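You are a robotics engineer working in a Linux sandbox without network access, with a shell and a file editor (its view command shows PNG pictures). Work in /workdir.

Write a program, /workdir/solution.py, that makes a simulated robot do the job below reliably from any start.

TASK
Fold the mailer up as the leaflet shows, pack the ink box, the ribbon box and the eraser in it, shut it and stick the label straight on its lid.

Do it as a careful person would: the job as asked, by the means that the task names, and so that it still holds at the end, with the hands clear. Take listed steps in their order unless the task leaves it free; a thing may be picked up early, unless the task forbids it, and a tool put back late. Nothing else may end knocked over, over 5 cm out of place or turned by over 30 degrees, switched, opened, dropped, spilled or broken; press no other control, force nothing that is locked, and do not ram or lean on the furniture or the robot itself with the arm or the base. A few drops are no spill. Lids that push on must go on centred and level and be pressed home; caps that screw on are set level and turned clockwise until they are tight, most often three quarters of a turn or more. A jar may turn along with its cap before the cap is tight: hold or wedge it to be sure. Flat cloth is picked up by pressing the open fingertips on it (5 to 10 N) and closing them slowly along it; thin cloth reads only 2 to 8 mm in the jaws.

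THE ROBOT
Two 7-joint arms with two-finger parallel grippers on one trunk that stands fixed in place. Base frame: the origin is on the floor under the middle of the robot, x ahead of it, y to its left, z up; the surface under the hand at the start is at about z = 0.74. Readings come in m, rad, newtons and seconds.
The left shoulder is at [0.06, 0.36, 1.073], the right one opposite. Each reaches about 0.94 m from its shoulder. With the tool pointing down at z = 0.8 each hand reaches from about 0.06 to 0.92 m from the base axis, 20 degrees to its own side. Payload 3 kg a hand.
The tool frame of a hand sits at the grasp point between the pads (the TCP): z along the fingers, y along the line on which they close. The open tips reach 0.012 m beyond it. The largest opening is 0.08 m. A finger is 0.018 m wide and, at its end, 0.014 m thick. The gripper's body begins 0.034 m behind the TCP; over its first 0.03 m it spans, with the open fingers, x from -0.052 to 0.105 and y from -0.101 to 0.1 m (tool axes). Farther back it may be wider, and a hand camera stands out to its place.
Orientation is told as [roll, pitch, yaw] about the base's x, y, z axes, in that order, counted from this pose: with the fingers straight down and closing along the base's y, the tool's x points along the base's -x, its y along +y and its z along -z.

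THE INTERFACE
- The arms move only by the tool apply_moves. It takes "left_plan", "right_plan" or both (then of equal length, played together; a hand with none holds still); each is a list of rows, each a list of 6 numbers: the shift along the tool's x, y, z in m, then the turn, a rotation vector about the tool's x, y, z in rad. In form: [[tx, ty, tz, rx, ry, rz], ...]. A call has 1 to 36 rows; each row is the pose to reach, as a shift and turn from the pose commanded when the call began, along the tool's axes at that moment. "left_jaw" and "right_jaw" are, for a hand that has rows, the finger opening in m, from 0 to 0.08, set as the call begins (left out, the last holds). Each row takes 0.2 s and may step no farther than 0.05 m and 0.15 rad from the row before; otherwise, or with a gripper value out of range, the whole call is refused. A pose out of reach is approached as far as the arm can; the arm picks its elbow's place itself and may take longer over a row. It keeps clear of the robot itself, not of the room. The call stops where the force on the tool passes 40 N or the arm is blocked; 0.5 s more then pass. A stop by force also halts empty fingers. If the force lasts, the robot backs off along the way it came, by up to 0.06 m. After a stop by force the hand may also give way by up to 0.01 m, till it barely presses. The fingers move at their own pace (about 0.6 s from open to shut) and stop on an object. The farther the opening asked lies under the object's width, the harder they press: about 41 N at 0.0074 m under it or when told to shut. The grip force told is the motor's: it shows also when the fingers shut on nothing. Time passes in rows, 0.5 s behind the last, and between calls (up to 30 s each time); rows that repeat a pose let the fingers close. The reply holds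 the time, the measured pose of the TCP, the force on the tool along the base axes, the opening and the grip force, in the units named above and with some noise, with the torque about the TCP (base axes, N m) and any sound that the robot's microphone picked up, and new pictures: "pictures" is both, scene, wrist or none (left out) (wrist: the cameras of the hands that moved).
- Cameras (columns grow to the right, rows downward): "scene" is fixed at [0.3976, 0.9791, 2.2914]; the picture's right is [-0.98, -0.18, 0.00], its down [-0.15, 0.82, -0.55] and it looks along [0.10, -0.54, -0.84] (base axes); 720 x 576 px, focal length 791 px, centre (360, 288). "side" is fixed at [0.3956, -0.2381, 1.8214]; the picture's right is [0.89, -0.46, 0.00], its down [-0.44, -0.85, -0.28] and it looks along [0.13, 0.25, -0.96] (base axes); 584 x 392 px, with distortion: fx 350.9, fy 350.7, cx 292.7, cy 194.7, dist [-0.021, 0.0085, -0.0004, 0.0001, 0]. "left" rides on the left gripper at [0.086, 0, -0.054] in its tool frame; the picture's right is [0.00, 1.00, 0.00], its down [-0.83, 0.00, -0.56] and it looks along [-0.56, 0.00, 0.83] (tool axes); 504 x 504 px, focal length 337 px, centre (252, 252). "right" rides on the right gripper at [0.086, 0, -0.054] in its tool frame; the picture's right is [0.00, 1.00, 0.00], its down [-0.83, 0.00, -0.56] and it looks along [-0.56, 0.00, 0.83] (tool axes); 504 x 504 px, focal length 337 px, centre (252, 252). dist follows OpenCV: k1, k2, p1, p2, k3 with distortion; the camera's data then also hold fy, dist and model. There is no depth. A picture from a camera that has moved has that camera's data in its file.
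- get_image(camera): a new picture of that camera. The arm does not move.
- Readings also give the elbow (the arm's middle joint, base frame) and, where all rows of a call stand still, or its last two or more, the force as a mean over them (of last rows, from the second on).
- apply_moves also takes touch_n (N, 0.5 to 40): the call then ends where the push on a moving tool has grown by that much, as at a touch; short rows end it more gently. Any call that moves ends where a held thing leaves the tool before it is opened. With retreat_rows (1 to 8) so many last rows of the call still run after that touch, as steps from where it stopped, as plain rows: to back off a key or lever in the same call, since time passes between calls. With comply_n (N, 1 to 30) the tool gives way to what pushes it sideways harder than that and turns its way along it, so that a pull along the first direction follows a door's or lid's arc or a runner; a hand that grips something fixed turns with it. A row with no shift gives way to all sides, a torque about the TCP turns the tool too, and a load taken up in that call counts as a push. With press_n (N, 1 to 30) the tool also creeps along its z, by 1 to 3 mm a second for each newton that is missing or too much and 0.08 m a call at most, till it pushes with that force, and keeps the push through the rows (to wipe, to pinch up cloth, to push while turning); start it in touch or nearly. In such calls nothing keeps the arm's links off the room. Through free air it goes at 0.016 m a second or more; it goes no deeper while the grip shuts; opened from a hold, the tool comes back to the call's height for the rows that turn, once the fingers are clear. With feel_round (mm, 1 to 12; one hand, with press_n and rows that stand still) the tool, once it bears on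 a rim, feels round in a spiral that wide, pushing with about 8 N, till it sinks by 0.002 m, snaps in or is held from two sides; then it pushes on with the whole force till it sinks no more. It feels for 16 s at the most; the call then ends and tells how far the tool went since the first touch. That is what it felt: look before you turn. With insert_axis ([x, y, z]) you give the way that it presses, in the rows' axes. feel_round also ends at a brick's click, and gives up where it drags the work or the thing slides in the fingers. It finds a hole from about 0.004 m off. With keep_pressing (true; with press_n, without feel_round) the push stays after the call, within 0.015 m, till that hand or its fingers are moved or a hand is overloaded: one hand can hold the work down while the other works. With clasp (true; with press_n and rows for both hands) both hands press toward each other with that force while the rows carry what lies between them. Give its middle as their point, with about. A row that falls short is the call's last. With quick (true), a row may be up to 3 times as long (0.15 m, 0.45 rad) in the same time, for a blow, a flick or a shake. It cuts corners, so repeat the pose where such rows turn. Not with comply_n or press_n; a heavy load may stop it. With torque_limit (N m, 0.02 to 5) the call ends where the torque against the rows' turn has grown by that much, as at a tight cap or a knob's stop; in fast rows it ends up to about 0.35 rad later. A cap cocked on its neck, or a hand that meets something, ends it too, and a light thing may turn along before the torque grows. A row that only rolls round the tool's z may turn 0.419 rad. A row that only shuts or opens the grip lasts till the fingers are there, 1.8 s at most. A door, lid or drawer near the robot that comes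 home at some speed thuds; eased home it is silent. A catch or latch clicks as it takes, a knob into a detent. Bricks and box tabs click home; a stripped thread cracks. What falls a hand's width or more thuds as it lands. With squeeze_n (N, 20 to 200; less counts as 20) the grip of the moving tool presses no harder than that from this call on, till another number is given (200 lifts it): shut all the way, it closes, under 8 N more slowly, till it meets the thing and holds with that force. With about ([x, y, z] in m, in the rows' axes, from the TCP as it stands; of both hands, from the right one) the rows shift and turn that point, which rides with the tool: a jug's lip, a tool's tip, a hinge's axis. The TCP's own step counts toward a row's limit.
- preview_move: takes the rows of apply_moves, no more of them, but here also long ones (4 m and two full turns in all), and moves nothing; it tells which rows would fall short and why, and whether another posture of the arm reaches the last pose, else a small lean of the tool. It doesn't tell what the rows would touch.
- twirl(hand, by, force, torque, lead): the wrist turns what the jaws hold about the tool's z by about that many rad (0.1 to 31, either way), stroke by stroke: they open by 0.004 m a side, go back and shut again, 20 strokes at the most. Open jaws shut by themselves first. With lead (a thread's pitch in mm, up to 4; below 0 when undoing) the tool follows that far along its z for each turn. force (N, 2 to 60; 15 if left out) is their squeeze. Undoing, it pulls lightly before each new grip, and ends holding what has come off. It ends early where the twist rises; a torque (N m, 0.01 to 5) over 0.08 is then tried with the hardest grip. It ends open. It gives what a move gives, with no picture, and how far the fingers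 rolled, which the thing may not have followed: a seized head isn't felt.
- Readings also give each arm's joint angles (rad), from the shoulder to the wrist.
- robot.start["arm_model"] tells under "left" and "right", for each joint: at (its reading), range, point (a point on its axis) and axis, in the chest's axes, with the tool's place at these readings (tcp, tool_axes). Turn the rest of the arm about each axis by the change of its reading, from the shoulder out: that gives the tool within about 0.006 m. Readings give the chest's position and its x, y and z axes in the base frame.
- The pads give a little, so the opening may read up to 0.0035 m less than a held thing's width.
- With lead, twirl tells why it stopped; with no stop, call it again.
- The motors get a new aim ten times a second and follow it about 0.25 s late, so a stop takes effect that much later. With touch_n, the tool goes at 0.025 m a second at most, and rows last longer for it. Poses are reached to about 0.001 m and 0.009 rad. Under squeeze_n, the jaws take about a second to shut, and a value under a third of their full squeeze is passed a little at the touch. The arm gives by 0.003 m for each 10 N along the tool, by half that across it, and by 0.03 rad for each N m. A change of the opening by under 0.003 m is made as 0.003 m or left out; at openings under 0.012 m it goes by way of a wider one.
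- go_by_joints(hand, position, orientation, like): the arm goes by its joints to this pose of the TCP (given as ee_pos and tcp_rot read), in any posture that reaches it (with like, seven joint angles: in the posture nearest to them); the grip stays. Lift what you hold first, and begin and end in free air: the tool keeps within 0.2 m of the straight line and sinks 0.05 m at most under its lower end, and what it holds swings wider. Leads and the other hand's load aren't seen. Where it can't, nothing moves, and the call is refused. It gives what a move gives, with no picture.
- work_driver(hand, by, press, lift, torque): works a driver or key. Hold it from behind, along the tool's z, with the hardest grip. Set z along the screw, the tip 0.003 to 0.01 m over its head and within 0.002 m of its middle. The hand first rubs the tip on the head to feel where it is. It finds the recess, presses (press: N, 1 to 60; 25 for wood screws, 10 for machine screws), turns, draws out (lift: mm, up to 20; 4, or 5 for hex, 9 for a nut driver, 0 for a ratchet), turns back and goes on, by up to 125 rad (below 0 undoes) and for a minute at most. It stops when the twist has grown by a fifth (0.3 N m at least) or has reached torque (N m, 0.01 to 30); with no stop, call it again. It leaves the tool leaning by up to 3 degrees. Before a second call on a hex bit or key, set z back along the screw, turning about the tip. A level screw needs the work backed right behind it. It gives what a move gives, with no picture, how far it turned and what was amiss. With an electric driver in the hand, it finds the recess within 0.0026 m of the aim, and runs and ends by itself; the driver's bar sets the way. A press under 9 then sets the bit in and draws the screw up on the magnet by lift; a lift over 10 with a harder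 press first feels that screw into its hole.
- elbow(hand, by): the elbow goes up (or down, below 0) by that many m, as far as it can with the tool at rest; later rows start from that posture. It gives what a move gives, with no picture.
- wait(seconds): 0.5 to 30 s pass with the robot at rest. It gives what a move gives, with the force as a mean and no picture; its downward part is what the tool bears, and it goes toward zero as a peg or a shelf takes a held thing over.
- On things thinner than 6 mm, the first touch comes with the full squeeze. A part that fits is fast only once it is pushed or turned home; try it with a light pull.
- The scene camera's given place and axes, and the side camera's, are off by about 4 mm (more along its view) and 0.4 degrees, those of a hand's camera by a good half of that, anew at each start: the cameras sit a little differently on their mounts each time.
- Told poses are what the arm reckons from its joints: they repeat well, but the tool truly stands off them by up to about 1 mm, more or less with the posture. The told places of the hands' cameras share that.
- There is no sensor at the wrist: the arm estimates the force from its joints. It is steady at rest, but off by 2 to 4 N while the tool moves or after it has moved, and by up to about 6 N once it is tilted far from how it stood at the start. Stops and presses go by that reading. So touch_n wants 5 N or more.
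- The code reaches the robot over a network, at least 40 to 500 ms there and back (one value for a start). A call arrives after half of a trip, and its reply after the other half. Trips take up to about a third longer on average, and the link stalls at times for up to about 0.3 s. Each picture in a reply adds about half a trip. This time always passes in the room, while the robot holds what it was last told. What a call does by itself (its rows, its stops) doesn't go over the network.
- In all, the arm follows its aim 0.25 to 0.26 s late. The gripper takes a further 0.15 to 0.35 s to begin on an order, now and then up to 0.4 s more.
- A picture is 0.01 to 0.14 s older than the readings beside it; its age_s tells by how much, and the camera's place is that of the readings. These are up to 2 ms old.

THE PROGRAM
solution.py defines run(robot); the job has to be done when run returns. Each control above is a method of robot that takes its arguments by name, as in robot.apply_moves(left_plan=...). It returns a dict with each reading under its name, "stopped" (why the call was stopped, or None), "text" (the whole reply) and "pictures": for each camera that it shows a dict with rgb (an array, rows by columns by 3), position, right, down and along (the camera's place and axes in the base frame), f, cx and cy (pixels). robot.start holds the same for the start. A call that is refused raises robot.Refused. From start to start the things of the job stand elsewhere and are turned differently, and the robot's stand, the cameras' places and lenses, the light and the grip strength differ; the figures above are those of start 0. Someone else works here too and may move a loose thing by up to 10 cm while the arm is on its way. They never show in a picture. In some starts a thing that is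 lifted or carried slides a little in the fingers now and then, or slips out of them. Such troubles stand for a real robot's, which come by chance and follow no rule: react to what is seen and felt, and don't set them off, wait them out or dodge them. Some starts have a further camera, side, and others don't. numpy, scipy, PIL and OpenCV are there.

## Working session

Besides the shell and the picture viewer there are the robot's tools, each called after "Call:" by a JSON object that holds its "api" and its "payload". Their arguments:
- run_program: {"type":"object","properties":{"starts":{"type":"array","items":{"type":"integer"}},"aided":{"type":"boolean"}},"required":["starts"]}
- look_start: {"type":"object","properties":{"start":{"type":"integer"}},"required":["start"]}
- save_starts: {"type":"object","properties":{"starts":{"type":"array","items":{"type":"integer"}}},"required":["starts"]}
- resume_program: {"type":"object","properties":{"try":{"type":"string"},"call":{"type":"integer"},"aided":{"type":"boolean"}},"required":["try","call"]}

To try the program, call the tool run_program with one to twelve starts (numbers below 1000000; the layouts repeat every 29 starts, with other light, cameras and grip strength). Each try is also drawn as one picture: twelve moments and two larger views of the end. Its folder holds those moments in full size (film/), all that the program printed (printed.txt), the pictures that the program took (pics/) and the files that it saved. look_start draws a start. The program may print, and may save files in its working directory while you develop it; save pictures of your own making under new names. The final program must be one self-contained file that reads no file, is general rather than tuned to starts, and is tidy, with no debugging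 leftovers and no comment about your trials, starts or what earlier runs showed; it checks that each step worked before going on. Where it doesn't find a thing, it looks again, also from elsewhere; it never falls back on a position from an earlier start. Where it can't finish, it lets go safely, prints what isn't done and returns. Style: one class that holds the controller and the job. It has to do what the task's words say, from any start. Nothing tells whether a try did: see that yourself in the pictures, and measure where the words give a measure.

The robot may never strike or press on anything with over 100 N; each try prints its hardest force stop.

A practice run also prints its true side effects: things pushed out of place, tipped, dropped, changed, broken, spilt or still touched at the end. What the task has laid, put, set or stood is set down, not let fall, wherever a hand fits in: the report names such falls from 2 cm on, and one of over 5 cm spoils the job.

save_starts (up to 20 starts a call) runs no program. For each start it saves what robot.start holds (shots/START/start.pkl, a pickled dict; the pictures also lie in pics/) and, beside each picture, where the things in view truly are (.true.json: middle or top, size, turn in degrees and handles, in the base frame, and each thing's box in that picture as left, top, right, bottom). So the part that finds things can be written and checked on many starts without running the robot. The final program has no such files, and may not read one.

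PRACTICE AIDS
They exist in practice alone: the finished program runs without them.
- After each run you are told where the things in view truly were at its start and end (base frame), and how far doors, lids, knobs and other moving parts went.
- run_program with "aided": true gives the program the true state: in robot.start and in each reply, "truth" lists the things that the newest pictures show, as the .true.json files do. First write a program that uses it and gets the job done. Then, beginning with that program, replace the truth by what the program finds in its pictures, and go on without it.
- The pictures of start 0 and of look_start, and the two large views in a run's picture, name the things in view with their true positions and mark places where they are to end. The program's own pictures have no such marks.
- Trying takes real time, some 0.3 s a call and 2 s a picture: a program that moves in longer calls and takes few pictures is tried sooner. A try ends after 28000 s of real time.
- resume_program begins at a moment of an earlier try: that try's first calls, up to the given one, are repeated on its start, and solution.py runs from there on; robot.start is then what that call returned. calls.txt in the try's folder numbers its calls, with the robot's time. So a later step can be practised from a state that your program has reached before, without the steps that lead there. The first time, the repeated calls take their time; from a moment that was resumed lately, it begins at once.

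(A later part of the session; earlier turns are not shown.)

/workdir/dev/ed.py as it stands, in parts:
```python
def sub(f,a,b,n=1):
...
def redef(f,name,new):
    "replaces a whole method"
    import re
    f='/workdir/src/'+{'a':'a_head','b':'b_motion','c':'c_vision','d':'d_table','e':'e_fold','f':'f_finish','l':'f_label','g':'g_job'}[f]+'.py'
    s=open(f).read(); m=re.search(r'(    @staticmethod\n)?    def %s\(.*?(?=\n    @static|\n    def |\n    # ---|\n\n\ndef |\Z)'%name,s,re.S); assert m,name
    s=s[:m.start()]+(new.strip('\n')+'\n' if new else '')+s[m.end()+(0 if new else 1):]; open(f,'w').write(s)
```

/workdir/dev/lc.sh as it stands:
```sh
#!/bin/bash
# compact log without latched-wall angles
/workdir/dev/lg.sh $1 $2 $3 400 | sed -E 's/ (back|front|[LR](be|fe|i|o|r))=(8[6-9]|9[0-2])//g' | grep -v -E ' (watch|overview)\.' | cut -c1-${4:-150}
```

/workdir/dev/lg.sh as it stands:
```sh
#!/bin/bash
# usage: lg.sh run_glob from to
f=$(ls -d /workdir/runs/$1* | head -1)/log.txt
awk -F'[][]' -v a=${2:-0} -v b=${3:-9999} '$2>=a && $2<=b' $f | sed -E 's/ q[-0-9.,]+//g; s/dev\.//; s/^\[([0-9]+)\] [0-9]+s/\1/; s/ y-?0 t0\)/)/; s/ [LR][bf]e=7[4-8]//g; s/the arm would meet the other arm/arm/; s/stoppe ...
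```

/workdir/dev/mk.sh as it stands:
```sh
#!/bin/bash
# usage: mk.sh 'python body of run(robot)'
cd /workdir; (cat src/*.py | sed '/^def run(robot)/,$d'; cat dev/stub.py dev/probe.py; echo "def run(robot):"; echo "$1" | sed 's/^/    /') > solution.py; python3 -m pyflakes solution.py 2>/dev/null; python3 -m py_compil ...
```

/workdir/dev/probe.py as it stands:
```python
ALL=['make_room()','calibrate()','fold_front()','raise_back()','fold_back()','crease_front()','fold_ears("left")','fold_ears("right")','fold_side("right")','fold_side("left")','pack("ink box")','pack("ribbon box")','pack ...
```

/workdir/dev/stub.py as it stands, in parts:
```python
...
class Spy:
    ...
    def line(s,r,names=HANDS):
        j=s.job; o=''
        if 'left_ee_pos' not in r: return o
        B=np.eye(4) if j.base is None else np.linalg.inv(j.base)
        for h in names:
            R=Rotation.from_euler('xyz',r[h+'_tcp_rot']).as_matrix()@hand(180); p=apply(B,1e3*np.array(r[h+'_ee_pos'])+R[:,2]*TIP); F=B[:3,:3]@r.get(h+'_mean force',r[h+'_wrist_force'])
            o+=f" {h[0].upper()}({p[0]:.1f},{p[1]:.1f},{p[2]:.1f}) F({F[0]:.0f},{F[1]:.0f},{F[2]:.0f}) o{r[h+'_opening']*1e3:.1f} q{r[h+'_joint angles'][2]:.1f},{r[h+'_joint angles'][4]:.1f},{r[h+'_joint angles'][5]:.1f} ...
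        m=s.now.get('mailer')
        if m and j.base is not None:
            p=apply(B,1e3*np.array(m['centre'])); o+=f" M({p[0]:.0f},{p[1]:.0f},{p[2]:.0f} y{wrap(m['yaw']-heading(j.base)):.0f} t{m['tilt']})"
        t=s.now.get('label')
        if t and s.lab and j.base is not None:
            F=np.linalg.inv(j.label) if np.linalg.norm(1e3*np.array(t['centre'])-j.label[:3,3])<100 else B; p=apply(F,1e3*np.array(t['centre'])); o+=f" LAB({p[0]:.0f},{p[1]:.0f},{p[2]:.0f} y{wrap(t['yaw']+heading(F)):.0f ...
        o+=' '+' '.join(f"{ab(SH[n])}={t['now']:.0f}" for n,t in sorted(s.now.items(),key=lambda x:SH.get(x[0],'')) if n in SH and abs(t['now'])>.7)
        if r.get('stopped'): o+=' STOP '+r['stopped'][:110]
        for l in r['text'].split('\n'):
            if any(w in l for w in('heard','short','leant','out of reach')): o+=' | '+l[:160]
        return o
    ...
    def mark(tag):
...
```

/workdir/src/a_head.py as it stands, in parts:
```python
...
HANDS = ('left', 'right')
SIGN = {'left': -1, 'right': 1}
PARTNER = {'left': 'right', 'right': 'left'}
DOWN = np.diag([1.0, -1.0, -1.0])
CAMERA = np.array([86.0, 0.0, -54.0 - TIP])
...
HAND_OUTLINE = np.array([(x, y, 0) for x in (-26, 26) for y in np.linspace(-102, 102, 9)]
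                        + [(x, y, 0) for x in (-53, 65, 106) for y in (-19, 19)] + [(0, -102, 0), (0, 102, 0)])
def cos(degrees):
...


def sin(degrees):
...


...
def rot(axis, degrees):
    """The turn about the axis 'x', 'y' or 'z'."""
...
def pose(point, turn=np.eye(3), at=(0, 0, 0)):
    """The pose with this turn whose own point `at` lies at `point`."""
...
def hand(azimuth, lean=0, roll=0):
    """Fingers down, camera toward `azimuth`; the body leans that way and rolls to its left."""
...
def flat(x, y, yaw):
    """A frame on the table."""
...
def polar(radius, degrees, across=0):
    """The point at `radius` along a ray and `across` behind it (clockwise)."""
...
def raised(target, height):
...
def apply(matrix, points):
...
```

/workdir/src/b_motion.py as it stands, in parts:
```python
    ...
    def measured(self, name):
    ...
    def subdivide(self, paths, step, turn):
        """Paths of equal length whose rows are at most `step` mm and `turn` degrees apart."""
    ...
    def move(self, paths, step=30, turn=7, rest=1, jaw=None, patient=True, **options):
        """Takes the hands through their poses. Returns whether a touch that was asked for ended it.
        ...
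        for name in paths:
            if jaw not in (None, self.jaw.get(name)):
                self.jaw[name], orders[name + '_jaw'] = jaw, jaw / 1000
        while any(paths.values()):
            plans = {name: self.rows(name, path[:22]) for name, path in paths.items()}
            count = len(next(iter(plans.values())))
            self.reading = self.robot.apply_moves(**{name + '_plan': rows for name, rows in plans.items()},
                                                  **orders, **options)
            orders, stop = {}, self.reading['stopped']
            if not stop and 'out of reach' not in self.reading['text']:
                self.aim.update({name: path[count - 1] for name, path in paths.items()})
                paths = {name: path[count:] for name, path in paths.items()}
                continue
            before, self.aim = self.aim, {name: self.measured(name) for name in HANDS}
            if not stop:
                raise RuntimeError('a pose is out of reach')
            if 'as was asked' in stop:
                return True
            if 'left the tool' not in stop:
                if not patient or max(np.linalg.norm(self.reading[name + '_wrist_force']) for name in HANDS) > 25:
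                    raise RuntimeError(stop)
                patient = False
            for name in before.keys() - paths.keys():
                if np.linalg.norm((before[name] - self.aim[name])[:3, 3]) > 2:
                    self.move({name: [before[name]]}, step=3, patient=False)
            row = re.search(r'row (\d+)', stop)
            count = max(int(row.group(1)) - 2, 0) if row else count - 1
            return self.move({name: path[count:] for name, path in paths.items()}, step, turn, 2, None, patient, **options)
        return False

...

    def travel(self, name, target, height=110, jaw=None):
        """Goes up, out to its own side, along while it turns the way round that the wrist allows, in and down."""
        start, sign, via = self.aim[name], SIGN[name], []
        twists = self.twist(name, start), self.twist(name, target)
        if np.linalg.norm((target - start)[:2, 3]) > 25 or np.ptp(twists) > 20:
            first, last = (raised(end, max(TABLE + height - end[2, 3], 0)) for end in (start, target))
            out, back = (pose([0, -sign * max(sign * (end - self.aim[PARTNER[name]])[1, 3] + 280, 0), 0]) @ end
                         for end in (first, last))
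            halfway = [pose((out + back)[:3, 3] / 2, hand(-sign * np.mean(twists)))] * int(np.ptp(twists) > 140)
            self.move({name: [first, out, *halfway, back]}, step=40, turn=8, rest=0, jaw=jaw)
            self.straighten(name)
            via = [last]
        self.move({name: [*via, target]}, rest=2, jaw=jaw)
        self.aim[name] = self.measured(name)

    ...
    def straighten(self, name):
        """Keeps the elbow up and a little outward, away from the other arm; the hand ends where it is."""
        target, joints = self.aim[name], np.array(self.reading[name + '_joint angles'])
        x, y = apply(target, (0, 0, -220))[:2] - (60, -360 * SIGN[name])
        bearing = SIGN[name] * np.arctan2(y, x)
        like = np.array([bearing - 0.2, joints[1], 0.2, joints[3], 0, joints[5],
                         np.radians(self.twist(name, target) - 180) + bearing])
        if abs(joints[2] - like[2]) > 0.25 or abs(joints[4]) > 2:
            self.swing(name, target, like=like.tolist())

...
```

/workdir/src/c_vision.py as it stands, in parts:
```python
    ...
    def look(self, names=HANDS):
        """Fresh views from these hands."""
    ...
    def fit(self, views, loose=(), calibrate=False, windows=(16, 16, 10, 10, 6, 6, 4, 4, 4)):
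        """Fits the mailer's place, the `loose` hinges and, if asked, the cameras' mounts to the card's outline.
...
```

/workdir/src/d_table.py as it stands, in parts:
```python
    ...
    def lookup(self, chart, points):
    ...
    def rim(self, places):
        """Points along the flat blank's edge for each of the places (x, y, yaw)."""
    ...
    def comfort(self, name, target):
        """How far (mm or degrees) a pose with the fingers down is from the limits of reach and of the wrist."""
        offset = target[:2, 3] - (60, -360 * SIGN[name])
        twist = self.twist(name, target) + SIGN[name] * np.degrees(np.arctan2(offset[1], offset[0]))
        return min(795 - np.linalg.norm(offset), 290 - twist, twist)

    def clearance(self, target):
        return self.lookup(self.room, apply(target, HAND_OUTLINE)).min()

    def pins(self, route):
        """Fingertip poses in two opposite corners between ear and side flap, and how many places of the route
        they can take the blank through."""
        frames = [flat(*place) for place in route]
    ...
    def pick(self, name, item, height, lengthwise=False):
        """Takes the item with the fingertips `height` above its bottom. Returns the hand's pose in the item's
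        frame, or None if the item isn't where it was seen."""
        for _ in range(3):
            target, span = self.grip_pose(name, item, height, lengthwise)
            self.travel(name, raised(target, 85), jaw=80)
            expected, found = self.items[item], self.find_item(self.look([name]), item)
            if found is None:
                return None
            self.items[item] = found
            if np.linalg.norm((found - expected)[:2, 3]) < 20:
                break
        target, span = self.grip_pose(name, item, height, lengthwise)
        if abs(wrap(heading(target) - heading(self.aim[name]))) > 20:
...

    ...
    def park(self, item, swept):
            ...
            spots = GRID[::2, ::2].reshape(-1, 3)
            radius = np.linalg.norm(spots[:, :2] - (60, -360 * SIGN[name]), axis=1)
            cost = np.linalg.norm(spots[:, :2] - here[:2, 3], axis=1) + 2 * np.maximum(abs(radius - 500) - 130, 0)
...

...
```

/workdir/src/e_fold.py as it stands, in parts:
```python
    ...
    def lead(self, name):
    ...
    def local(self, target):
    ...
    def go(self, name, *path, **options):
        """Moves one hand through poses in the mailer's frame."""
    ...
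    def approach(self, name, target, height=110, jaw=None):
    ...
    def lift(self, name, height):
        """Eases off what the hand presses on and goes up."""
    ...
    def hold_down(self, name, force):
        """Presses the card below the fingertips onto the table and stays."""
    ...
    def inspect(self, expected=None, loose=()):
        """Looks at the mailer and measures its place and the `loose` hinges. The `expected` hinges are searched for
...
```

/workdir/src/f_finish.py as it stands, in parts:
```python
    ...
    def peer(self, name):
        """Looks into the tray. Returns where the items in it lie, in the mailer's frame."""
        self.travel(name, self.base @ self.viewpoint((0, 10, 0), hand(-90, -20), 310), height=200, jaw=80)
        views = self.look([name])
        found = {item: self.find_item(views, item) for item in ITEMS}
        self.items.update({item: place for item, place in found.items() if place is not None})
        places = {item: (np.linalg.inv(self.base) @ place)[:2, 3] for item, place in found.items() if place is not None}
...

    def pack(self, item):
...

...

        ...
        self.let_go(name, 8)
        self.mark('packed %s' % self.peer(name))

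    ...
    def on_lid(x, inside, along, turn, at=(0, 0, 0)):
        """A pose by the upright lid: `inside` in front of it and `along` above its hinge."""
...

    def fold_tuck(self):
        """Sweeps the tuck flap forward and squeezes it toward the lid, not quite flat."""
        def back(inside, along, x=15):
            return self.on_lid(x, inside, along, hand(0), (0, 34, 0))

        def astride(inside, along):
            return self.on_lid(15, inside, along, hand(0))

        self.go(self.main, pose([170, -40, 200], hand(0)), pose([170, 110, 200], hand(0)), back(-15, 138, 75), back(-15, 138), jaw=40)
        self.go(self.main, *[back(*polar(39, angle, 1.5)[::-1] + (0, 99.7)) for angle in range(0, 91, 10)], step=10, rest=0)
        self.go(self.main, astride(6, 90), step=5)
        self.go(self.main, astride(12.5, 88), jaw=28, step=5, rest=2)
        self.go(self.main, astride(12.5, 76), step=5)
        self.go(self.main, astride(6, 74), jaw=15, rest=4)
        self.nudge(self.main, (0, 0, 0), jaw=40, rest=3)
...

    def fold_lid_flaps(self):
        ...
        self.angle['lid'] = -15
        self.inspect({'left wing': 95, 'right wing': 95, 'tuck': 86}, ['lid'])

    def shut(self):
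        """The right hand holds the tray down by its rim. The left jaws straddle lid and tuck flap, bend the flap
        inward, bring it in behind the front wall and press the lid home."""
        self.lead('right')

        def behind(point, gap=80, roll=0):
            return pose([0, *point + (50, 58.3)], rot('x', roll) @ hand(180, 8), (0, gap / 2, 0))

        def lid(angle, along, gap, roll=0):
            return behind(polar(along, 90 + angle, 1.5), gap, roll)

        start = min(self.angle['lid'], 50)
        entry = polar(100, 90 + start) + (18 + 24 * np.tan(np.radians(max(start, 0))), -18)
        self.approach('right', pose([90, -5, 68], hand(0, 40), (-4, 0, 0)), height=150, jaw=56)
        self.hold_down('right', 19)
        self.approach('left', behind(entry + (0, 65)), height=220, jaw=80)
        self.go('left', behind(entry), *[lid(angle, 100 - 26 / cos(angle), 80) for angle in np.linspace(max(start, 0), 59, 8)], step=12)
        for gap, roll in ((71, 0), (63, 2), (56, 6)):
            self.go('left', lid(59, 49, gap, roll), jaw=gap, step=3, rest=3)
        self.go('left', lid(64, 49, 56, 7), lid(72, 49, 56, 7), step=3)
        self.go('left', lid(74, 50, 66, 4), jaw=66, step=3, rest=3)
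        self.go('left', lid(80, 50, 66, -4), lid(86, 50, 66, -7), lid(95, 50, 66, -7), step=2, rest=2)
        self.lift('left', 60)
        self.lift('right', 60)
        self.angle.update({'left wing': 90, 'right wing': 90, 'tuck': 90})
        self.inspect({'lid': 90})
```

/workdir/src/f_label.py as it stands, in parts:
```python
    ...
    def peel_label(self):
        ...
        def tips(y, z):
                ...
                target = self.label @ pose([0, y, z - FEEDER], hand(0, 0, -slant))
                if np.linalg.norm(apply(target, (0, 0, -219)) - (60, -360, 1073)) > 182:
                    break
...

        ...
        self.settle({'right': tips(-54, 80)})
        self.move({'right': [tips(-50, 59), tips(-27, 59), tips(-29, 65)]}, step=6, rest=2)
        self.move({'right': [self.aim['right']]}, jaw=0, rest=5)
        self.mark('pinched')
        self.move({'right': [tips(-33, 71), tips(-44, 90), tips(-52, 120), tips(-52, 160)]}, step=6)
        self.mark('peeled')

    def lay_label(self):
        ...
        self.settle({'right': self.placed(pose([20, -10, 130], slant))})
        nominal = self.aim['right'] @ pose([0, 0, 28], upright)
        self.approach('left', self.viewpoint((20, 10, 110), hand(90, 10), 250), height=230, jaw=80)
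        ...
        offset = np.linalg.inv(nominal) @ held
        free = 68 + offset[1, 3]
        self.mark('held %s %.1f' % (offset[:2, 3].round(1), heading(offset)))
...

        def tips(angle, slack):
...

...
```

```bash
cd /workdir; dev/lc.sh 095_start0 334 339 150; dev/lc.sh 095_start25 474 486 150; cd dev; python3 - <<'E'
from ed import *
sub('l',"tips(-27, 59), tips(-29, 65)]","tips(-27, 59), tips(-25, 63), tips(-26, 68)]")
sub('l',"[tips(-33, 71), tips(-44, 90)","[tips(-31, 74), tips(-42, 92)")
sub('l',"pose([0, 0, 28], upright)","pose([0, 0, 31], upright)")
sub('l',"free = 68 + offset","free = 71 + offset")
redef('f','fold_tuck','''
    def fold_tuck(self):
        """Sweeps the tuck flap forward, only a little past square: its spring is what will keep the lid shut."""
        def finger(angle):
            return self.on_lid(15, *polar(39, angle, 1.5)[::-1] + (0, 99.7), hand(0), (0, 34, 0))

        def beside(x):
            return self.on_lid(x, -15, 138, hand(0), (0, 34, 0))

        self.go(self.main, pose([170, -40, 200], hand(0)), pose([170, 110, 200], hand(0)), beside(75), beside(15), jaw=40)
        self.go(self.main, *map(finger, range(0, 91, 10)), step=10, rest=0)
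        self.go(self.main, self.on_lid(15, 12, 92, hand(0)), self.on_lid(15, 12, 88, hand(0)), step=5, rest=2)
        self.go(self.main, self.on_lid(15, 18, 125, hand(0)), self.on_lid(15, 18, 165, hand(0)))
''')
redef('f','shut','''
    def shut(self):
        """The right hand holds the tray down by its rim. The left jaws straddle lid and tuck flap: the rear finger
        brings the lid forward, the front one bends the flap in behind the front wall, the rear one presses the lid home."""
        self.lead('right')
        gap, hinge = 70, np.array([50, 58.3])

        def on_top(lid, along, roll):
            return pose([0, *hinge + polar(along, 90 + lid, 1.5)], rot('x', roll) @ hand(180, 8), (0, gap / 2, 0))

        def on_flap(lid, tuck, clear):
            roll = lid + np.degrees(np.arcsin((33 * sin(tuck) - 1.5 * cos(tuck) + 1.5 + clear) / gap)) - 90
            point = hinge + polar(99.7, 90 + lid) + polar(33, 90 + lid + tuck, 1.5)
            return pose([0, *point], rot('x', roll) @ hand(180, 8), (0, -gap / 2, 0))

        first = [on_top(lid, np.interp(lid, [0, 52], [87, 82]), np.interp(lid, [25, 52], [-25, -14]))
                 for lid in np.linspace(min(self.angle['lid'], 45) - 7, 52, 10)]
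        self.approach('right', pose([90, -5, 68], hand(0, 40), (-4, 0, 0)), height=150, jaw=56)
        self.hold_down('right', 19)
        self.approach('left', raised(first[0], 60), height=220, jaw=gap)
        self.go('left', *first, step=12)
        for lid, tuck, clear in ((52, 57, 0), (53, 70, 1), (55, 85, 2), (56, 100, 3), (58, 110, 3), (61, 111, 3), (67, 110, 2)):
            self.go('left', on_flap(lid, tuck, clear), step=3, rest=2)
        self.go('left', on_top(70, 36, 3), on_top(73, 48, 0), step=3, rest=2)
        self.go('left', on_top(80, 50, -4), on_top(86, 50, -7), on_top(96, 50, -7), step=2, rest=2)
        self.lift('right', 60)
        self.lift('left', 60)
        self.angle.update({'left wing': 90, 'right wing': 90, 'tuck': 90})
        self.inspect({'lid': 90})
''')
sub('f',"'right wing': 95, 'tuck': 86}","'right wing': 95, 'tuck': 58}")
E
cd ..; dev/mk.sh 'dev(robot,ALL[-6:],resume=("090_start16",532))'
```

```text
334 peer.look L(-0.0,-6.7,209.1) F(1,-1,1) o80.1 M(-0,-2,1) lid=-27 Rw=-1 tuck=-1
335 withdraw.travel R(449.9,-17.3,299.8) F(-1,-0,1) o79.6 M(-0,-2,1) lid=-27 Rw=-1 tuck=-1
336 pick.travel L(-150.2,247.9,110.5) F(2,-2,1) o80.1 M(5,15,1 y11 t0) lid=-26 Rw=-1 tuck=-1
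337 pick.travel L(-149.8,248.1,93.1) F(1,-1,0) o80.1 M(5,15,1 y11 t0) lid=-26 Rw=-1 tuck=-1
338 pick.look L(-149.8,248.1,93.1) F(1,-1,0) o80.1 M(5,15,1 y11 t0) lid=-26 Rw=-1 tuck=-1
339 pick.settle L(-147.6,250.6,31.5) F(1,-0,0) o61.9 M(5,15,1 y11 t0) lid=-26 Rw=-1 tuck=-1
474 fold_lid_flaps.pinch_wing L(-62.3,50.2,103.8) F(1,-1,2) o5.0 M(-2,1,1) Lw=172 lid=-2
475 fold_lid_flaps R(66.1,-51.1,27.5) F(-0,3,2) o29.7 M(0,4,1 y1 t0) Lw=172 lid=-2
476 fold_lid_flaps R(119.5,-70.3,109.7) F(1,1,1) o29.7 M(0,4,1 y2 t0) Lw=172 lid=-2 tuck=-1
477 fold_lid_flaps.fold_tuck R(14.8,101.0,196.3) F(3,1,-1) o39.6 M(0,4,1 y2 t0) Lw=172 lid=-2 tuck=-1
478 fold_lid_flaps.fold_tuck R(16.7,48.0,161.8) F(4,2,4) o39.3 M(0,3,2 y1 t0) Lw=172 tuck=87
479 fold_lid_flaps.fold_tuck R(15.2,47.1,152.2) F(2,2,6) o39.3 M(0,3,1 y1 t0) Lw=172 tuck=107
480 fold_lid_flaps.fold_tuck R(15.1,41.7,150.0) F(1,4,7) o29.4 M(0,5,1 y2 t0) Lw=172 tuck=110
481 fold_lid_flaps.fold_tuck R(14.8,41.7,139.0) F(0,5,8) o28.4 M(0,4,1 y2 t0) Lw=172 tuck=129
482 fold_lid_flaps.fold_tuck R(15.0,46.5,135.8) F(0,1,6) o13.5 M(0,3,1 y1 t0) Lw=172 tuck=154
483 fold_tuck.nudge R(15.4,47.7,136.4) F(-1,1,3) o40.3 M(1,5,2 y2 t0) Lw=172 lid=-1 tuck=130
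484 fold_lid_flaps.fold_tuck R(15.3,41.2,223.0) F(1,-0,-1) o40.3 M(1,5,2 y3 t0) Lw=172 lid=-1 tuck=85
485 approach.travel R(218.6,78.3,229.2) F(1,2,-1) o44.2 M(1,5,2 y3 t0) Lw=172 lid=-2 tuck=85
486 approach.travel R(200.2,79.7,230.0) F(2,-0,-0) o44.2 M(1,5,2 y3 t0) Lw=172 lid=-2 tuck=85
```

Call:
{"api": "resume_program", "payload": {"try": "090_start16", "call": 532, "aided": true}}

```text
start 16: the program crashed; ended at 940 s after 72 calls; force stops 0; side effects: none; picture: runs/096_start16/film.png
truly, at the start (base frame, m): mailer middle [0.454, -0.014, 0.741], turned -85.0 degrees; ink box middle [0.584, 0.256, 0.749], turned -146.0 degrees; mailer inside top [0.458, -0.014, 0.743], turned -85.0 degrees; ribbon box middle [0.611, 0.391, 0.748], turned 67.0 degrees; eraser middle [0.57, -0.343, 0.748], turned -16.0 degrees; label middle [0.652, -0.262, 0.799], turned -79.0 degrees; label feeder middle [0.689, -0.254, 0.775], turned -79.0 degrees; mailer right lid wing middle [0.621, -0.103, 0.741], turned to 0.0 degrees (shut 90.0, open 0.0); mailer right back ear middle [0.542, -0.12, 0.741], turned to 0.0 degrees (shut 90.0, open 0.0); mailer right inner wall middle [0.469, -0.198, 0.741], turned to -0.0 degrees (shut 90.0, open 0.0); mailer left lid wing middle [0.604, 0.101, 0.741], turned to 0.0 degrees (shut 90.0, open 0.0); mailer right wall top middle [0.467, -0.168, 0.741], turned to -0.0 degrees (shut 90.0, open 0.0); leaflet middle [0.882, -0.057, 0.873], turned -95.0 degrees; mailer left back ear middle [0.523, 0.104, 0.741], turned to 0.0 degrees (shut 90.0, open 0.0); mailer right outer wall middle [0.464, -0.136, 0.741], turned to -0.0 degrees (shut 90.0, open 0.0); mailer left inner wall middle [0.439, 0.17, 0.741], turned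 to -0.0 degrees (shut 90.0, open 0.0)
truly, at the end (base frame, m): mailer middle [0.474, 0.081, 0.741], turned -80.0 degrees; ink box middle [0.469, 0.123, 0.752], turned -171.0 degrees; mailer inside top [0.478, 0.082, 0.743], turned -80.0 degrees; ribbon box middle [0.481, 0.039, 0.751], turned -172.0 degrees; eraser middle [0.474, 0.081, 0.751], turned 9.0 degrees; label middle [0.652, -0.262, 0.799], turned -79.0 degrees; mailer right wall top middle [0.489, -0.008, 0.799], turned to 87.1 degrees (shut 90.0, open 0.0); mailer right lid wing middle [0.489, 0.001, 0.775], turned to 90.8 degrees (shut 90.0, open 0.0); mailer right outer wall middle [0.49, -0.011, 0.77], turned to 89.5 degrees (shut 90.0, open 0.0); mailer right inner wall middle [0.489, -0.004, 0.771], turned to 92.1 degrees (shut 90.0, open 0.0); mailer lid middle [0.475, 0.081, 0.796], turned to 91.5 degrees (shut 90.0, open 0.0); mailer back wall middle [0.524, 0.09, 0.77], turned to 91.2 degrees (shut 90.0, open 0.0); mailer tuck flap middle [0.426, 0.073, 0.769], turned to 88.1 degrees (shut 90.0, open 0.0); mailer front wall middle [0.423, 0.072, 0.77], turned to 89.2 degrees (shut 90.0, open 0.0); mailer left wall top middle [0.459, 0.17, 0.799], turned to 88.1 degrees (shut 90.0, open 0.0); mailer left lid wing middle [0.462, 0.157, 0.776], turned to 103.2 degrees (shut 90.0, open 0.0)
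truly, parts that move: mailer right lid wing turns from 90 (shut) to 0 (open) degrees: 0 at the start, -0.4 to 172 on the way, 90.8 at the end; mailer right back ear turns from 90 (shut) to 0 (open) degrees: 0 at the start, 0 to 90 on the way, 89.4 at the end; mailer right inner wall turns from 90 (shut) to 0 (open) degrees: -0 at the start, -0 to 92.1 on the way, 92.1 at the end; mailer left lid wing turns from 90 (shut) to 0 (open) degrees: 0 at the start, 0 to 172 on the way, 103.2 at the end; mailer right wall top turns from 90 (shut) to 0 (open) degrees: -0 at the start, -0 to 87.9 on the way, 87.1 at the end; mailer left back ear turns from 90 (shut) to 0 (open) degrees: 0 at the start, 0 to 89.5 on the way, 89.4 at the end; mailer right outer wall turns from 90 (shut) to 0 (open) degrees: -0 at the start, -0 to 90.4 on the way, 89.5 at the end; mailer left inner wall turns from 90 (shut) to 0 (open) degrees: -0 at the start, -0 to 91.2 on the way, 91.2 at the end
Traceback (most recent call last):
  File "solution.py", line 1488, in run
    dev(robot,ALL[-6:],resume=("090_start16",532))
    ~~~^^^^^^^^^^^^^^^^^^^^^^^^^^^^^^^^^^^^^^^^^^^
  File "solution.py", line 1483, in dev
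    try: (st(j) if callable(st) else eval('j.'+st))
                                     ~~~~^^^^^^^^^
  File "<string>", line 1, in <module>
  File "solution.py", line 1344, in peel_label
    self.find_label()
    ~~~~~~~~~~~~~~~^^
  File "solution.py", line 1479, in find_label
    def find_label(): spy.lab=True; fl()
                                    ~~^^
  File "solution.py", line 1318, in find_label
    self.withdraw('left')
    ~~~~~~~~~~~~~^^^^^^^^
  File "solution.py", line 243, in withdraw
    self.travel(name, pose([480, -380 * SIGN[name], 1040], hand(180)), height=200)
    ~~~~~~~~~~~^^^^^^^^^^^^^^^^^^^^^^^^^^^^^^^^^^^^^^^^^^^^^^^^^^^^^^^^^^^^^^^^^^^
  File "solution.py", line 236, in travel
    self.move({name: [first, out, *halfway, back]}, step=40, turn=8, rest=0, jaw=jaw)
    ~~~~~~~~~^^^^^^^^^^^^^^^^^^^^^^^^^^^^^^^^^^^^^^^^^^^^^^^^^^^^^^^^^^^^^^^^^^^^^^^^
  File "solution.py", line 192, in move
    self.reading = self.robot.apply_moves(**{name + '_plan': rows for name, rows in plans.items()},
                   ~~~~~~~~~~~~~~~~~~~~~~^^^^^^^^^^^^^^^^^^^^^^^^^^^^^^^^^^^^^^^^^^^^^^^^^^^^^^^^^^
  File "solution.py", line 1460, in call
    s.f.write(f"[{s.n}] {r.get('clock',0):.0f}s {'.'.join(fr[-2:])}{s.line(r,names)}{mg}\n"); s.f.flush(); return r
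                                                                    ~~~~~~^^^^^^^^^
  File "solution.py", line 1434, in line
    F=np.linalg.inv(j.label) if np.linalg.norm(1e3*np.array(t['centre'])-j.label[:3,3])<100 else B; p=apply(F,1e3*np.array(t['centre'])); o+=f" LAB({p[0]:.0f},{p[1]:.0f},{p[2]:.0f} y{wrap(t['yaw']+heading(F)):.0f} t{t['tilt']})"
                                                                         ~~~~~~~^^^^^^
TypeError: 'NoneType' object is not subscriptable
```

```bash
cd /workdir; dev/lc.sh 096 553 558 150; dev/lc.sh 096 574 604 150 | grep -v travel; cat runs/096*/marks.txt | cut -c1-100
```

```text
553 fold_lid_flaps.pinch_wing L(-63.0,50.5,103.4) F(1,-1,2) o5.5 M(-1,-0,1) Lw=172 lid=-4
554 fold_lid_flaps R(65.9,-51.7,28.2) F(0,1,-0) o29.6 M(0,2,1 y2 t0) Lw=172 lid=-3
555 fold_lid_flaps R(120.2,-70.2,110.5) F(0,1,-1) o29.6 M(0,2,1 y2 t0) Lw=172 lid=-3 tuck=-1
556 fold_lid_flaps.fold_tuck R(14.1,101.0,196.2) F(1,2,-2) o39.8 M(1,2,1 y2 t0) Lw=172 lid=-2 tuck=-1
557 fold_lid_flaps.fold_tuck R(15.5,47.3,161.7) F(4,2,5) o39.4 M(0,3,1 y1 t0) Lw=172 tuck=86
558 fold_lid_flaps.fold_tuck R(14.1,39.8,148.9) F(0,2,5) o39.8 M(0,3,1 y1 t0) Lw=172 tuck=108
577 straighten.swing R(132.9,-7.6,150.1) F(2,1,-2) o56.2 M(0,-2,1) Lw=104 lid=-12 Rw=91 tuck=56
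579 feel.nudge R(93.1,-4.5,60.7) F(2,-2,11) o55.8 M(0,-2,1) lid=-12 Rw=91 tuck=56
580 feel.nudge R(93.1,-4.0,59.8) F(3,-3,18) o56.2 M(0,-2,1) lid=-12 Rw=91 tuck=56
581 hold_down.nudge R(93.7,-4.0,59.3) F(2,-0,18) o56.2 M(0,-2,1) lid=-12 Rw=91 tuck=56
584 shut L(-0.1,-47.3,119.2) F(-1,1,1) o70.2 M(0,-2,1) Lw=103 lid=50 Rw=91 tuck=56
585 shut L(0.1,-27.1,102.8) F(2,-1,3) o69.8 M(-1,-2,1) Lw=103 lid=50 Rw=91 tuck=60
586 shut L(0.2,-24.2,97.1) F(1,-2,2) o69.8 M(-1,-2,1) Lw=103 lid=51 Rw=91 tuck=73
587 shut L(-0.2,-20.3,89.3) F(0,-3,3) o70.2 M(-1,-2,1) Lw=103 lid=54 Rw=91 tuck=87
588 shut L(-0.1,-12.9,83.9) F(1,-3,3) o70.6 M(-1,-2,1) Lw=103 lid=55 Rw=91 tuck=102
589 shut L(-0.1,-9.5,78.9) F(-1,-4,3) o70.6 M(-1,-2,1) Lw=103 lid=58 Rw=91 tuck=110
590 shut L(0.0,-9.2,75.8) F(0,-3,3) o70.6 M(-1,-2,1) Lw=103 lid=59 Rw=91 tuck=111
591 shut L(-0.1,-10.8,70.2) F(-0,-3,5) o70.6 M(-1,-2,1) Lw=103 lid=62 Rw=91 tuck=111
592 shut L(-1.4,-28.3,75.9) F(-1,2,4) o70.6 M(-5,-14,1 y6 t0) Lw=103 lid=61 Rw=91 tuck=105
593 shut L(-0.4,-33.2,63.9) F(-2,-1,11) o69.4 M(-5,-15,1 y7 t0) lid=92 Rw=91 tuck=88
594 shut.lift R(95.2,-5.2,58.0) F(1,1,-1) o56.2 M(-5,-15,1 y7 t0) lid=92 Rw=91 tuck=88
595 lift.settle R(95.0,-5.3,115.9) F(2,2,-0) o56.2 M(-5,-15,1 y7 t0) Lw=103 lid=92 Rw=91 tuck=88
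596 shut.lift L(-0.7,-33.5,66.8) F(0,-1,-1) o69.8 M(-5,-15,1 y7 t0) Lw=103 lid=92 Rw=91 tuck=88
597 lift.settle L(-1.4,-33.1,123.8) F(2,-1,0) o69.8 M(-5,-15,1 y7 t0) lid=92 Rw=91 tuck=88
601 straighten.swing R(144.7,40.3,246.0) F(0,1,-0) o80.0 M(-5,-15,1 y7 t0) Lw=103 Rw=91
[535] 808s inspect 0.90 lid=-26 tuck=-2 |  M(0,-2,1 y-0 t0) Lbe=89 Li=90 Lo=90 Lr=89 lid=-27 Rbe=89 
[535] 808s inspect(None,["lid","tuck"])  M(0,-2,1 y-0 t0) Lbe=89 Li=90 Lo=90 Lr=89 lid=-27 Rbe=89 Rr
[575] 885s inspect 0.93 lid=-8 Lw=102 Rw=98 tuck=53 |  M(0,-2,1 y-0 t0) Lbe=89 Lr=88 Lw=104 lid=-12 
[575] 885s fold_lid_flaps()  M(0,-2,1 y-0 t0) Lbe=89 Lr=88 Lw=104 lid=-12 Rbe=89 Ri=92 Ro=90 Rr=88 R
[603] 937s inspect 0.85 lid=90 |  M(-0,-2,1 y0 t0) back=91 Li=91 Lo=90 Lr=88 Lw=103 lid=92 Ri=92 Ro=
[603] 937s shut()  M(-0,-2,1 y0 t0) back=91 Li=91 Lo=90 Lr=88 Lw=103 lid=92 Ri=92 Ro=90 Rr=87 Rw=91
```

```bash
cd /workdir/dev; python3 - <<'E'
from ed import *
sub('f','''        def on_flap(lid, tuck, clear):
            roll = lid + np.degrees(np.arcsin((33 * sin(tuck) - 1.5 * cos(tuck) + 1.5 + clear) / gap)) - 90
            point = hinge + polar(99.7, 90 + lid) + polar(33, 90 + lid + tuck, 1.5)
''','''        def on_flap(lid, tuck, clear, along=33):
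            roll = lid + np.degrees(np.arcsin((along * sin(tuck) - 1.5 * cos(tuck) + 1.5 + clear) / gap)) - 90
            point = hinge + polar(99.7, 90 + lid) + polar(along, 90 + lid + tuck, 1.5)
''')
sub('f','''        for lid, tuck, clear in ((52, 57, 0), (53, 70, 1), (55, 85, 2), (56, 100, 3), (58, 110, 3), (61, 111, 3), (67, 110, 2)):
            self.go('left', on_flap(lid, tuck, clear), step=3, rest=2)
        self.go('left', on_top(70, 36, 3), on_top(73, 48, 0), step=3, rest=2)
        self.go('left', on_top(80, 50, -4), on_top(86, 50, -7), on_top(96, 50, -7), step=2, rest=2)
''','''        self.go('left', *[on_flap(*step) for step in ((52, 57, 0), (53, 70, 1), (55, 85, 2), (56, 100, 3), (58, 110, 2))], step=3)
        for step in ((62, 111, 0), (68, 109, -2), (74, 104, -3, 22)):
            self.go('left', on_flap(*step), step=2, rest=2)
        self.go('left', pose([0, -4, 6]) @ self.local(self.aim['left']), on_top(50, 40, 0), on_top(62, 72, -3), step=6, rest=0)
        self.go('left', *[on_top(lid, 72, -3) for lid in (70, 80, 88, 95)], step=2.5, rest=2)
''')
sub('b','''            orders, stop = {}, self.reading['stopped']
            if not stop and 'out of reach' not in self.reading['text']:
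''','''            stop = self.reading['stopped']
            if not stop and 'out of reach' not in self.reading['text']:
                orders = {}
''')
sub('b','''            before, self.aim = self.aim, {name: self.measured(name) for name in HANDS}
''','''            before, self.aim = self.aim, {name: self.measured(name) for name in HANDS}
            if orders:
                self.jaw.update(dict.fromkeys(paths))
''')
sub('b',"step, turn, 2, None, patient, **options)","step, turn, 4, jaw, patient, **options)")
sub('b','''            self.move({name: [first, out, *halfway, back]}, step=40, turn=8, rest=0, jaw=jaw)
''','''            way = self.subdivide({name: [first, out, *halfway, back]}, 40, 8)[name]
            self.move({name: [self.roomy(name, step) for step in way]}, step=48, turn=8.1, rest=0, jaw=jaw)
''')
sub('b','''    def travel(self''','''    @staticmethod
    def roomy(name, target):
        """The pose, shifted ahead as far as it takes to keep the wrist off the shoulder."""
        while True:
            offset = apply(target, (0, 0, -WRIST)) - SHOULDER[name]
            along = offset @ target[:3, 2]
            if np.hypot(along, np.sqrt(offset @ offset - along ** 2) - 88) > 185:
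                return target
            target = pose([3, 0, 0]) @ target

    def travel(self''')
sub('a',"DOWN = np.diag","SHOULDER = {name: np.array([60, -360 * sign, 1073]) for name, sign in SIGN.items()}\nWRIST = 219\nDOWN = np.diag")
sub('b',"apply(target, (0, 0, -220))[:2] - (60, -360 * SIGN[name])","(apply(target, (0, 0, -WRIST)) - SHOULDER[name])[:2]")
sub('d',"offset = target[:2, 3] - (60, -360 * SIGN[name])","offset = (target[:3, 3] - SHOULDER[name])[:2]")
sub('d',"return min(795 - np.linalg.norm(offset), 290 - twist, twist)","return min(795 - np.linalg.norm(offset), np.linalg.norm(offset) - 262, 290 - twist, twist)")
sub('d',"spots[:, :2] - (60, -360 * SIGN[name])","spots[:, :2] - SHOULDER[name][:2]")
sub('l',"apply(target, (0, 0, -219)) - (60, -360, 1073)","apply(target, (0, 0, -WRIST)) - SHOULDER['right']")
sub('d','''    def clearance(self, target):
        return self.lookup(self.room, apply(target, HAND_OUTLINE)).min()
''','''    def clearance(self, target):
        """How far the hand's outline is from things that must not be touched; the tray is one, once it stands."""
        outline = apply(target, HAND_OUTLINE)
        beyond = abs(apply(np.linalg.inv(self.base), outline)[:, :2] - (0, 35)) - (115, 90)
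        return min(self.lookup(self.room, outline).min(), beyond.max(1).min() if self.angle['back'] > 45 else np.inf)
''')
sub('d','''            self.travel(name, raised(target, 85), jaw=80)
            expected''','''            self.travel(name, raised(target, 85), height=210 if self.angle['back'] > 45 else 110, jaw=80)
            expected''')
sub('f','''        views = self.look([name])
        found = {item''','''        views = self.look([name])
        self.fit(views, ['lid'])
        found = {item''')
sub('f',"self.mark('packed %s' % self.peer(name))","self.mark('packed %s' % {k: v.round().tolist() for k, v in self.peer(name).items()})")
E
cd ..; sed -i 's/if t and s.lab and j.base is not None:/if t and s.lab and j.label is not None:/' dev/stub.py; cat >> dev/probe.py <<'E'
def fix(j):
    j.label=raised(flat(650,-260,-83),59)
E
dev/mk.sh 'dev(robot,[fix]+ALL[-4:],resume=("096_start16",575))'
```

```text
(no output)
```

Call:
{"api": "resume_program", "payload": {"try": "096_start16", "call": 575, "aided": true}}

```text
start 16: the program ran to its end; ended at 1059 s after 82 calls; force stops 0; side effects: none; picture: runs/097_start16/film.png
truly, at the start (base frame, m): mailer middle [0.454, -0.014, 0.741], turned -85.0 degrees; ink box middle [0.584, 0.256, 0.749], turned -146.0 degrees; mailer inside top [0.458, -0.014, 0.743], turned -85.0 degrees; ribbon box middle [0.611, 0.391, 0.748], turned 67.0 degrees; eraser middle [0.57, -0.343, 0.748], turned -16.0 degrees; label middle [0.652, -0.262, 0.799], turned -79.0 degrees; label feeder middle [0.689, -0.254, 0.775], turned -79.0 degrees; mailer right lid wing middle [0.621, -0.103, 0.741], turned to 0.0 degrees (shut 90.0, open 0.0); mailer right back ear middle [0.542, -0.12, 0.741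], turned to 0.0 degrees (shut 90.0, open 0.0); mailer right inner wall middle [0.469, -0.198, 0.741], turned to -0.0 degrees (shut 90.0, open 0.0); mailer left lid wing middle [0.604, 0.101, 0.741], turned to 0.0 degrees (shut 90.0, open 0.0); mailer right wall top middle [0.467, -0.168, 0.741], turned to -0.0 degrees (shut 90.0, open 0.0); leaflet middle [0.882, -0.057, 0.873], turned -95.0 degrees; mailer left back ear middle [0.523, 0.104, 0.741], turned to 0.0 degrees (shut 90.0, open 0.0); mailer right outer wall middle [0.464, -0.136, 0.741], turned to -0.0 degrees (shut 90.0, open 0.0); mailer left inner wall middle [0.439, 0.17, 0.741], turned to -0.0 degrees (shut 90.0, open 0.0)
truly, at the end (base frame, m): mailer middle [0.439, 0.07, 0.741], turned -87.0 degrees; ink box middle [0.439, 0.12, 0.752], turned -177.0 degrees; mailer inside top [0.443, 0.07, 0.743], turned -87.0 degrees; ribbon box middle [0.442, 0.022, 0.751], turned -179.0 degrees; eraser middle [0.44, 0.072, 0.751], turned 2.0 degrees; label middle [0.454, 0.05, 0.827], turned -86.0 degrees; mailer lid middle [0.449, 0.07, 0.828], turned to 52.7 degrees (shut 90.0, open 0.0); mailer tuck flap middle [0.385, 0.067, 0.85], turned to 51.7 degrees (shut 90.0, open 0.0); mailer right lid wing middle [0.441, -0.012, 0.811], turned to 90.6 degrees (shut 90.0, open 0.0); mailer left lid wing middle [0.432, 0.148, 0.812], turned to 100.3 degrees (shut 90.0, open 0.0); mailer right wall top middle [0.444, -0.02, 0.799], turned to 86.9 degrees (shut 90.0, open 0.0); mailer back wall middle [0.49, 0.073, 0.77], turned to 91.3 degrees (shut 90.0, open 0.0); mailer left wall top middle [0.434, 0.16, 0.799], turned to 88.0 degrees (shut 90.0, open 0.0); mailer right inner wall middle [0.444, -0.017, 0.771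], turned to 92.4 degrees (shut 90.0, open 0.0); mailer right outer wall middle [0.445, -0.024, 0.77], turned to 89.5 degrees (shut 90.0, open 0.0); mailer front wall middle [0.388, 0.067, 0.77], turned to 90.9 degrees (shut 90.0, open 0.0)
truly, parts that move: mailer right lid wing turns from 90 (shut) to 0 (open) degrees: 0 at the start, -0.4 to 172 on the way, 90.6 at the end; mailer right back ear turns from 90 (shut) to 0 (open) degrees: 0 at the start, 0 to 90 on the way, 89.5 at the end; mailer right inner wall turns from 90 (shut) to 0 (open) degrees: -0 at the start, -0 to 92.4 on the way, 92.4 at the end; mailer left lid wing turns from 90 (shut) to 0 (open) degrees: 0 at the start, 0 to 172 on the way, 100.3 at the end; mailer right wall top turns from 90 (shut) to 0 (open) degrees: -0 at the start, -0 to 87.9 on the way, 86.9 at the end; mailer left back ear turns from 90 (shut) to 0 (open) degrees: 0 at the start, 0 to 89.5 on the way, 89.5 at the end; mailer right outer wall turns from 90 (shut) to 0 (open) degrees: -0 at the start, -0 to 90.4 on the way, 89.5 at the end; mailer left inner wall turns from 90 (shut) to 0 (open) degrees: -0 at the start, -0 to 91.2 on the way, 91.2 at the end
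FAILED rub_label() the label is not on the lid
```

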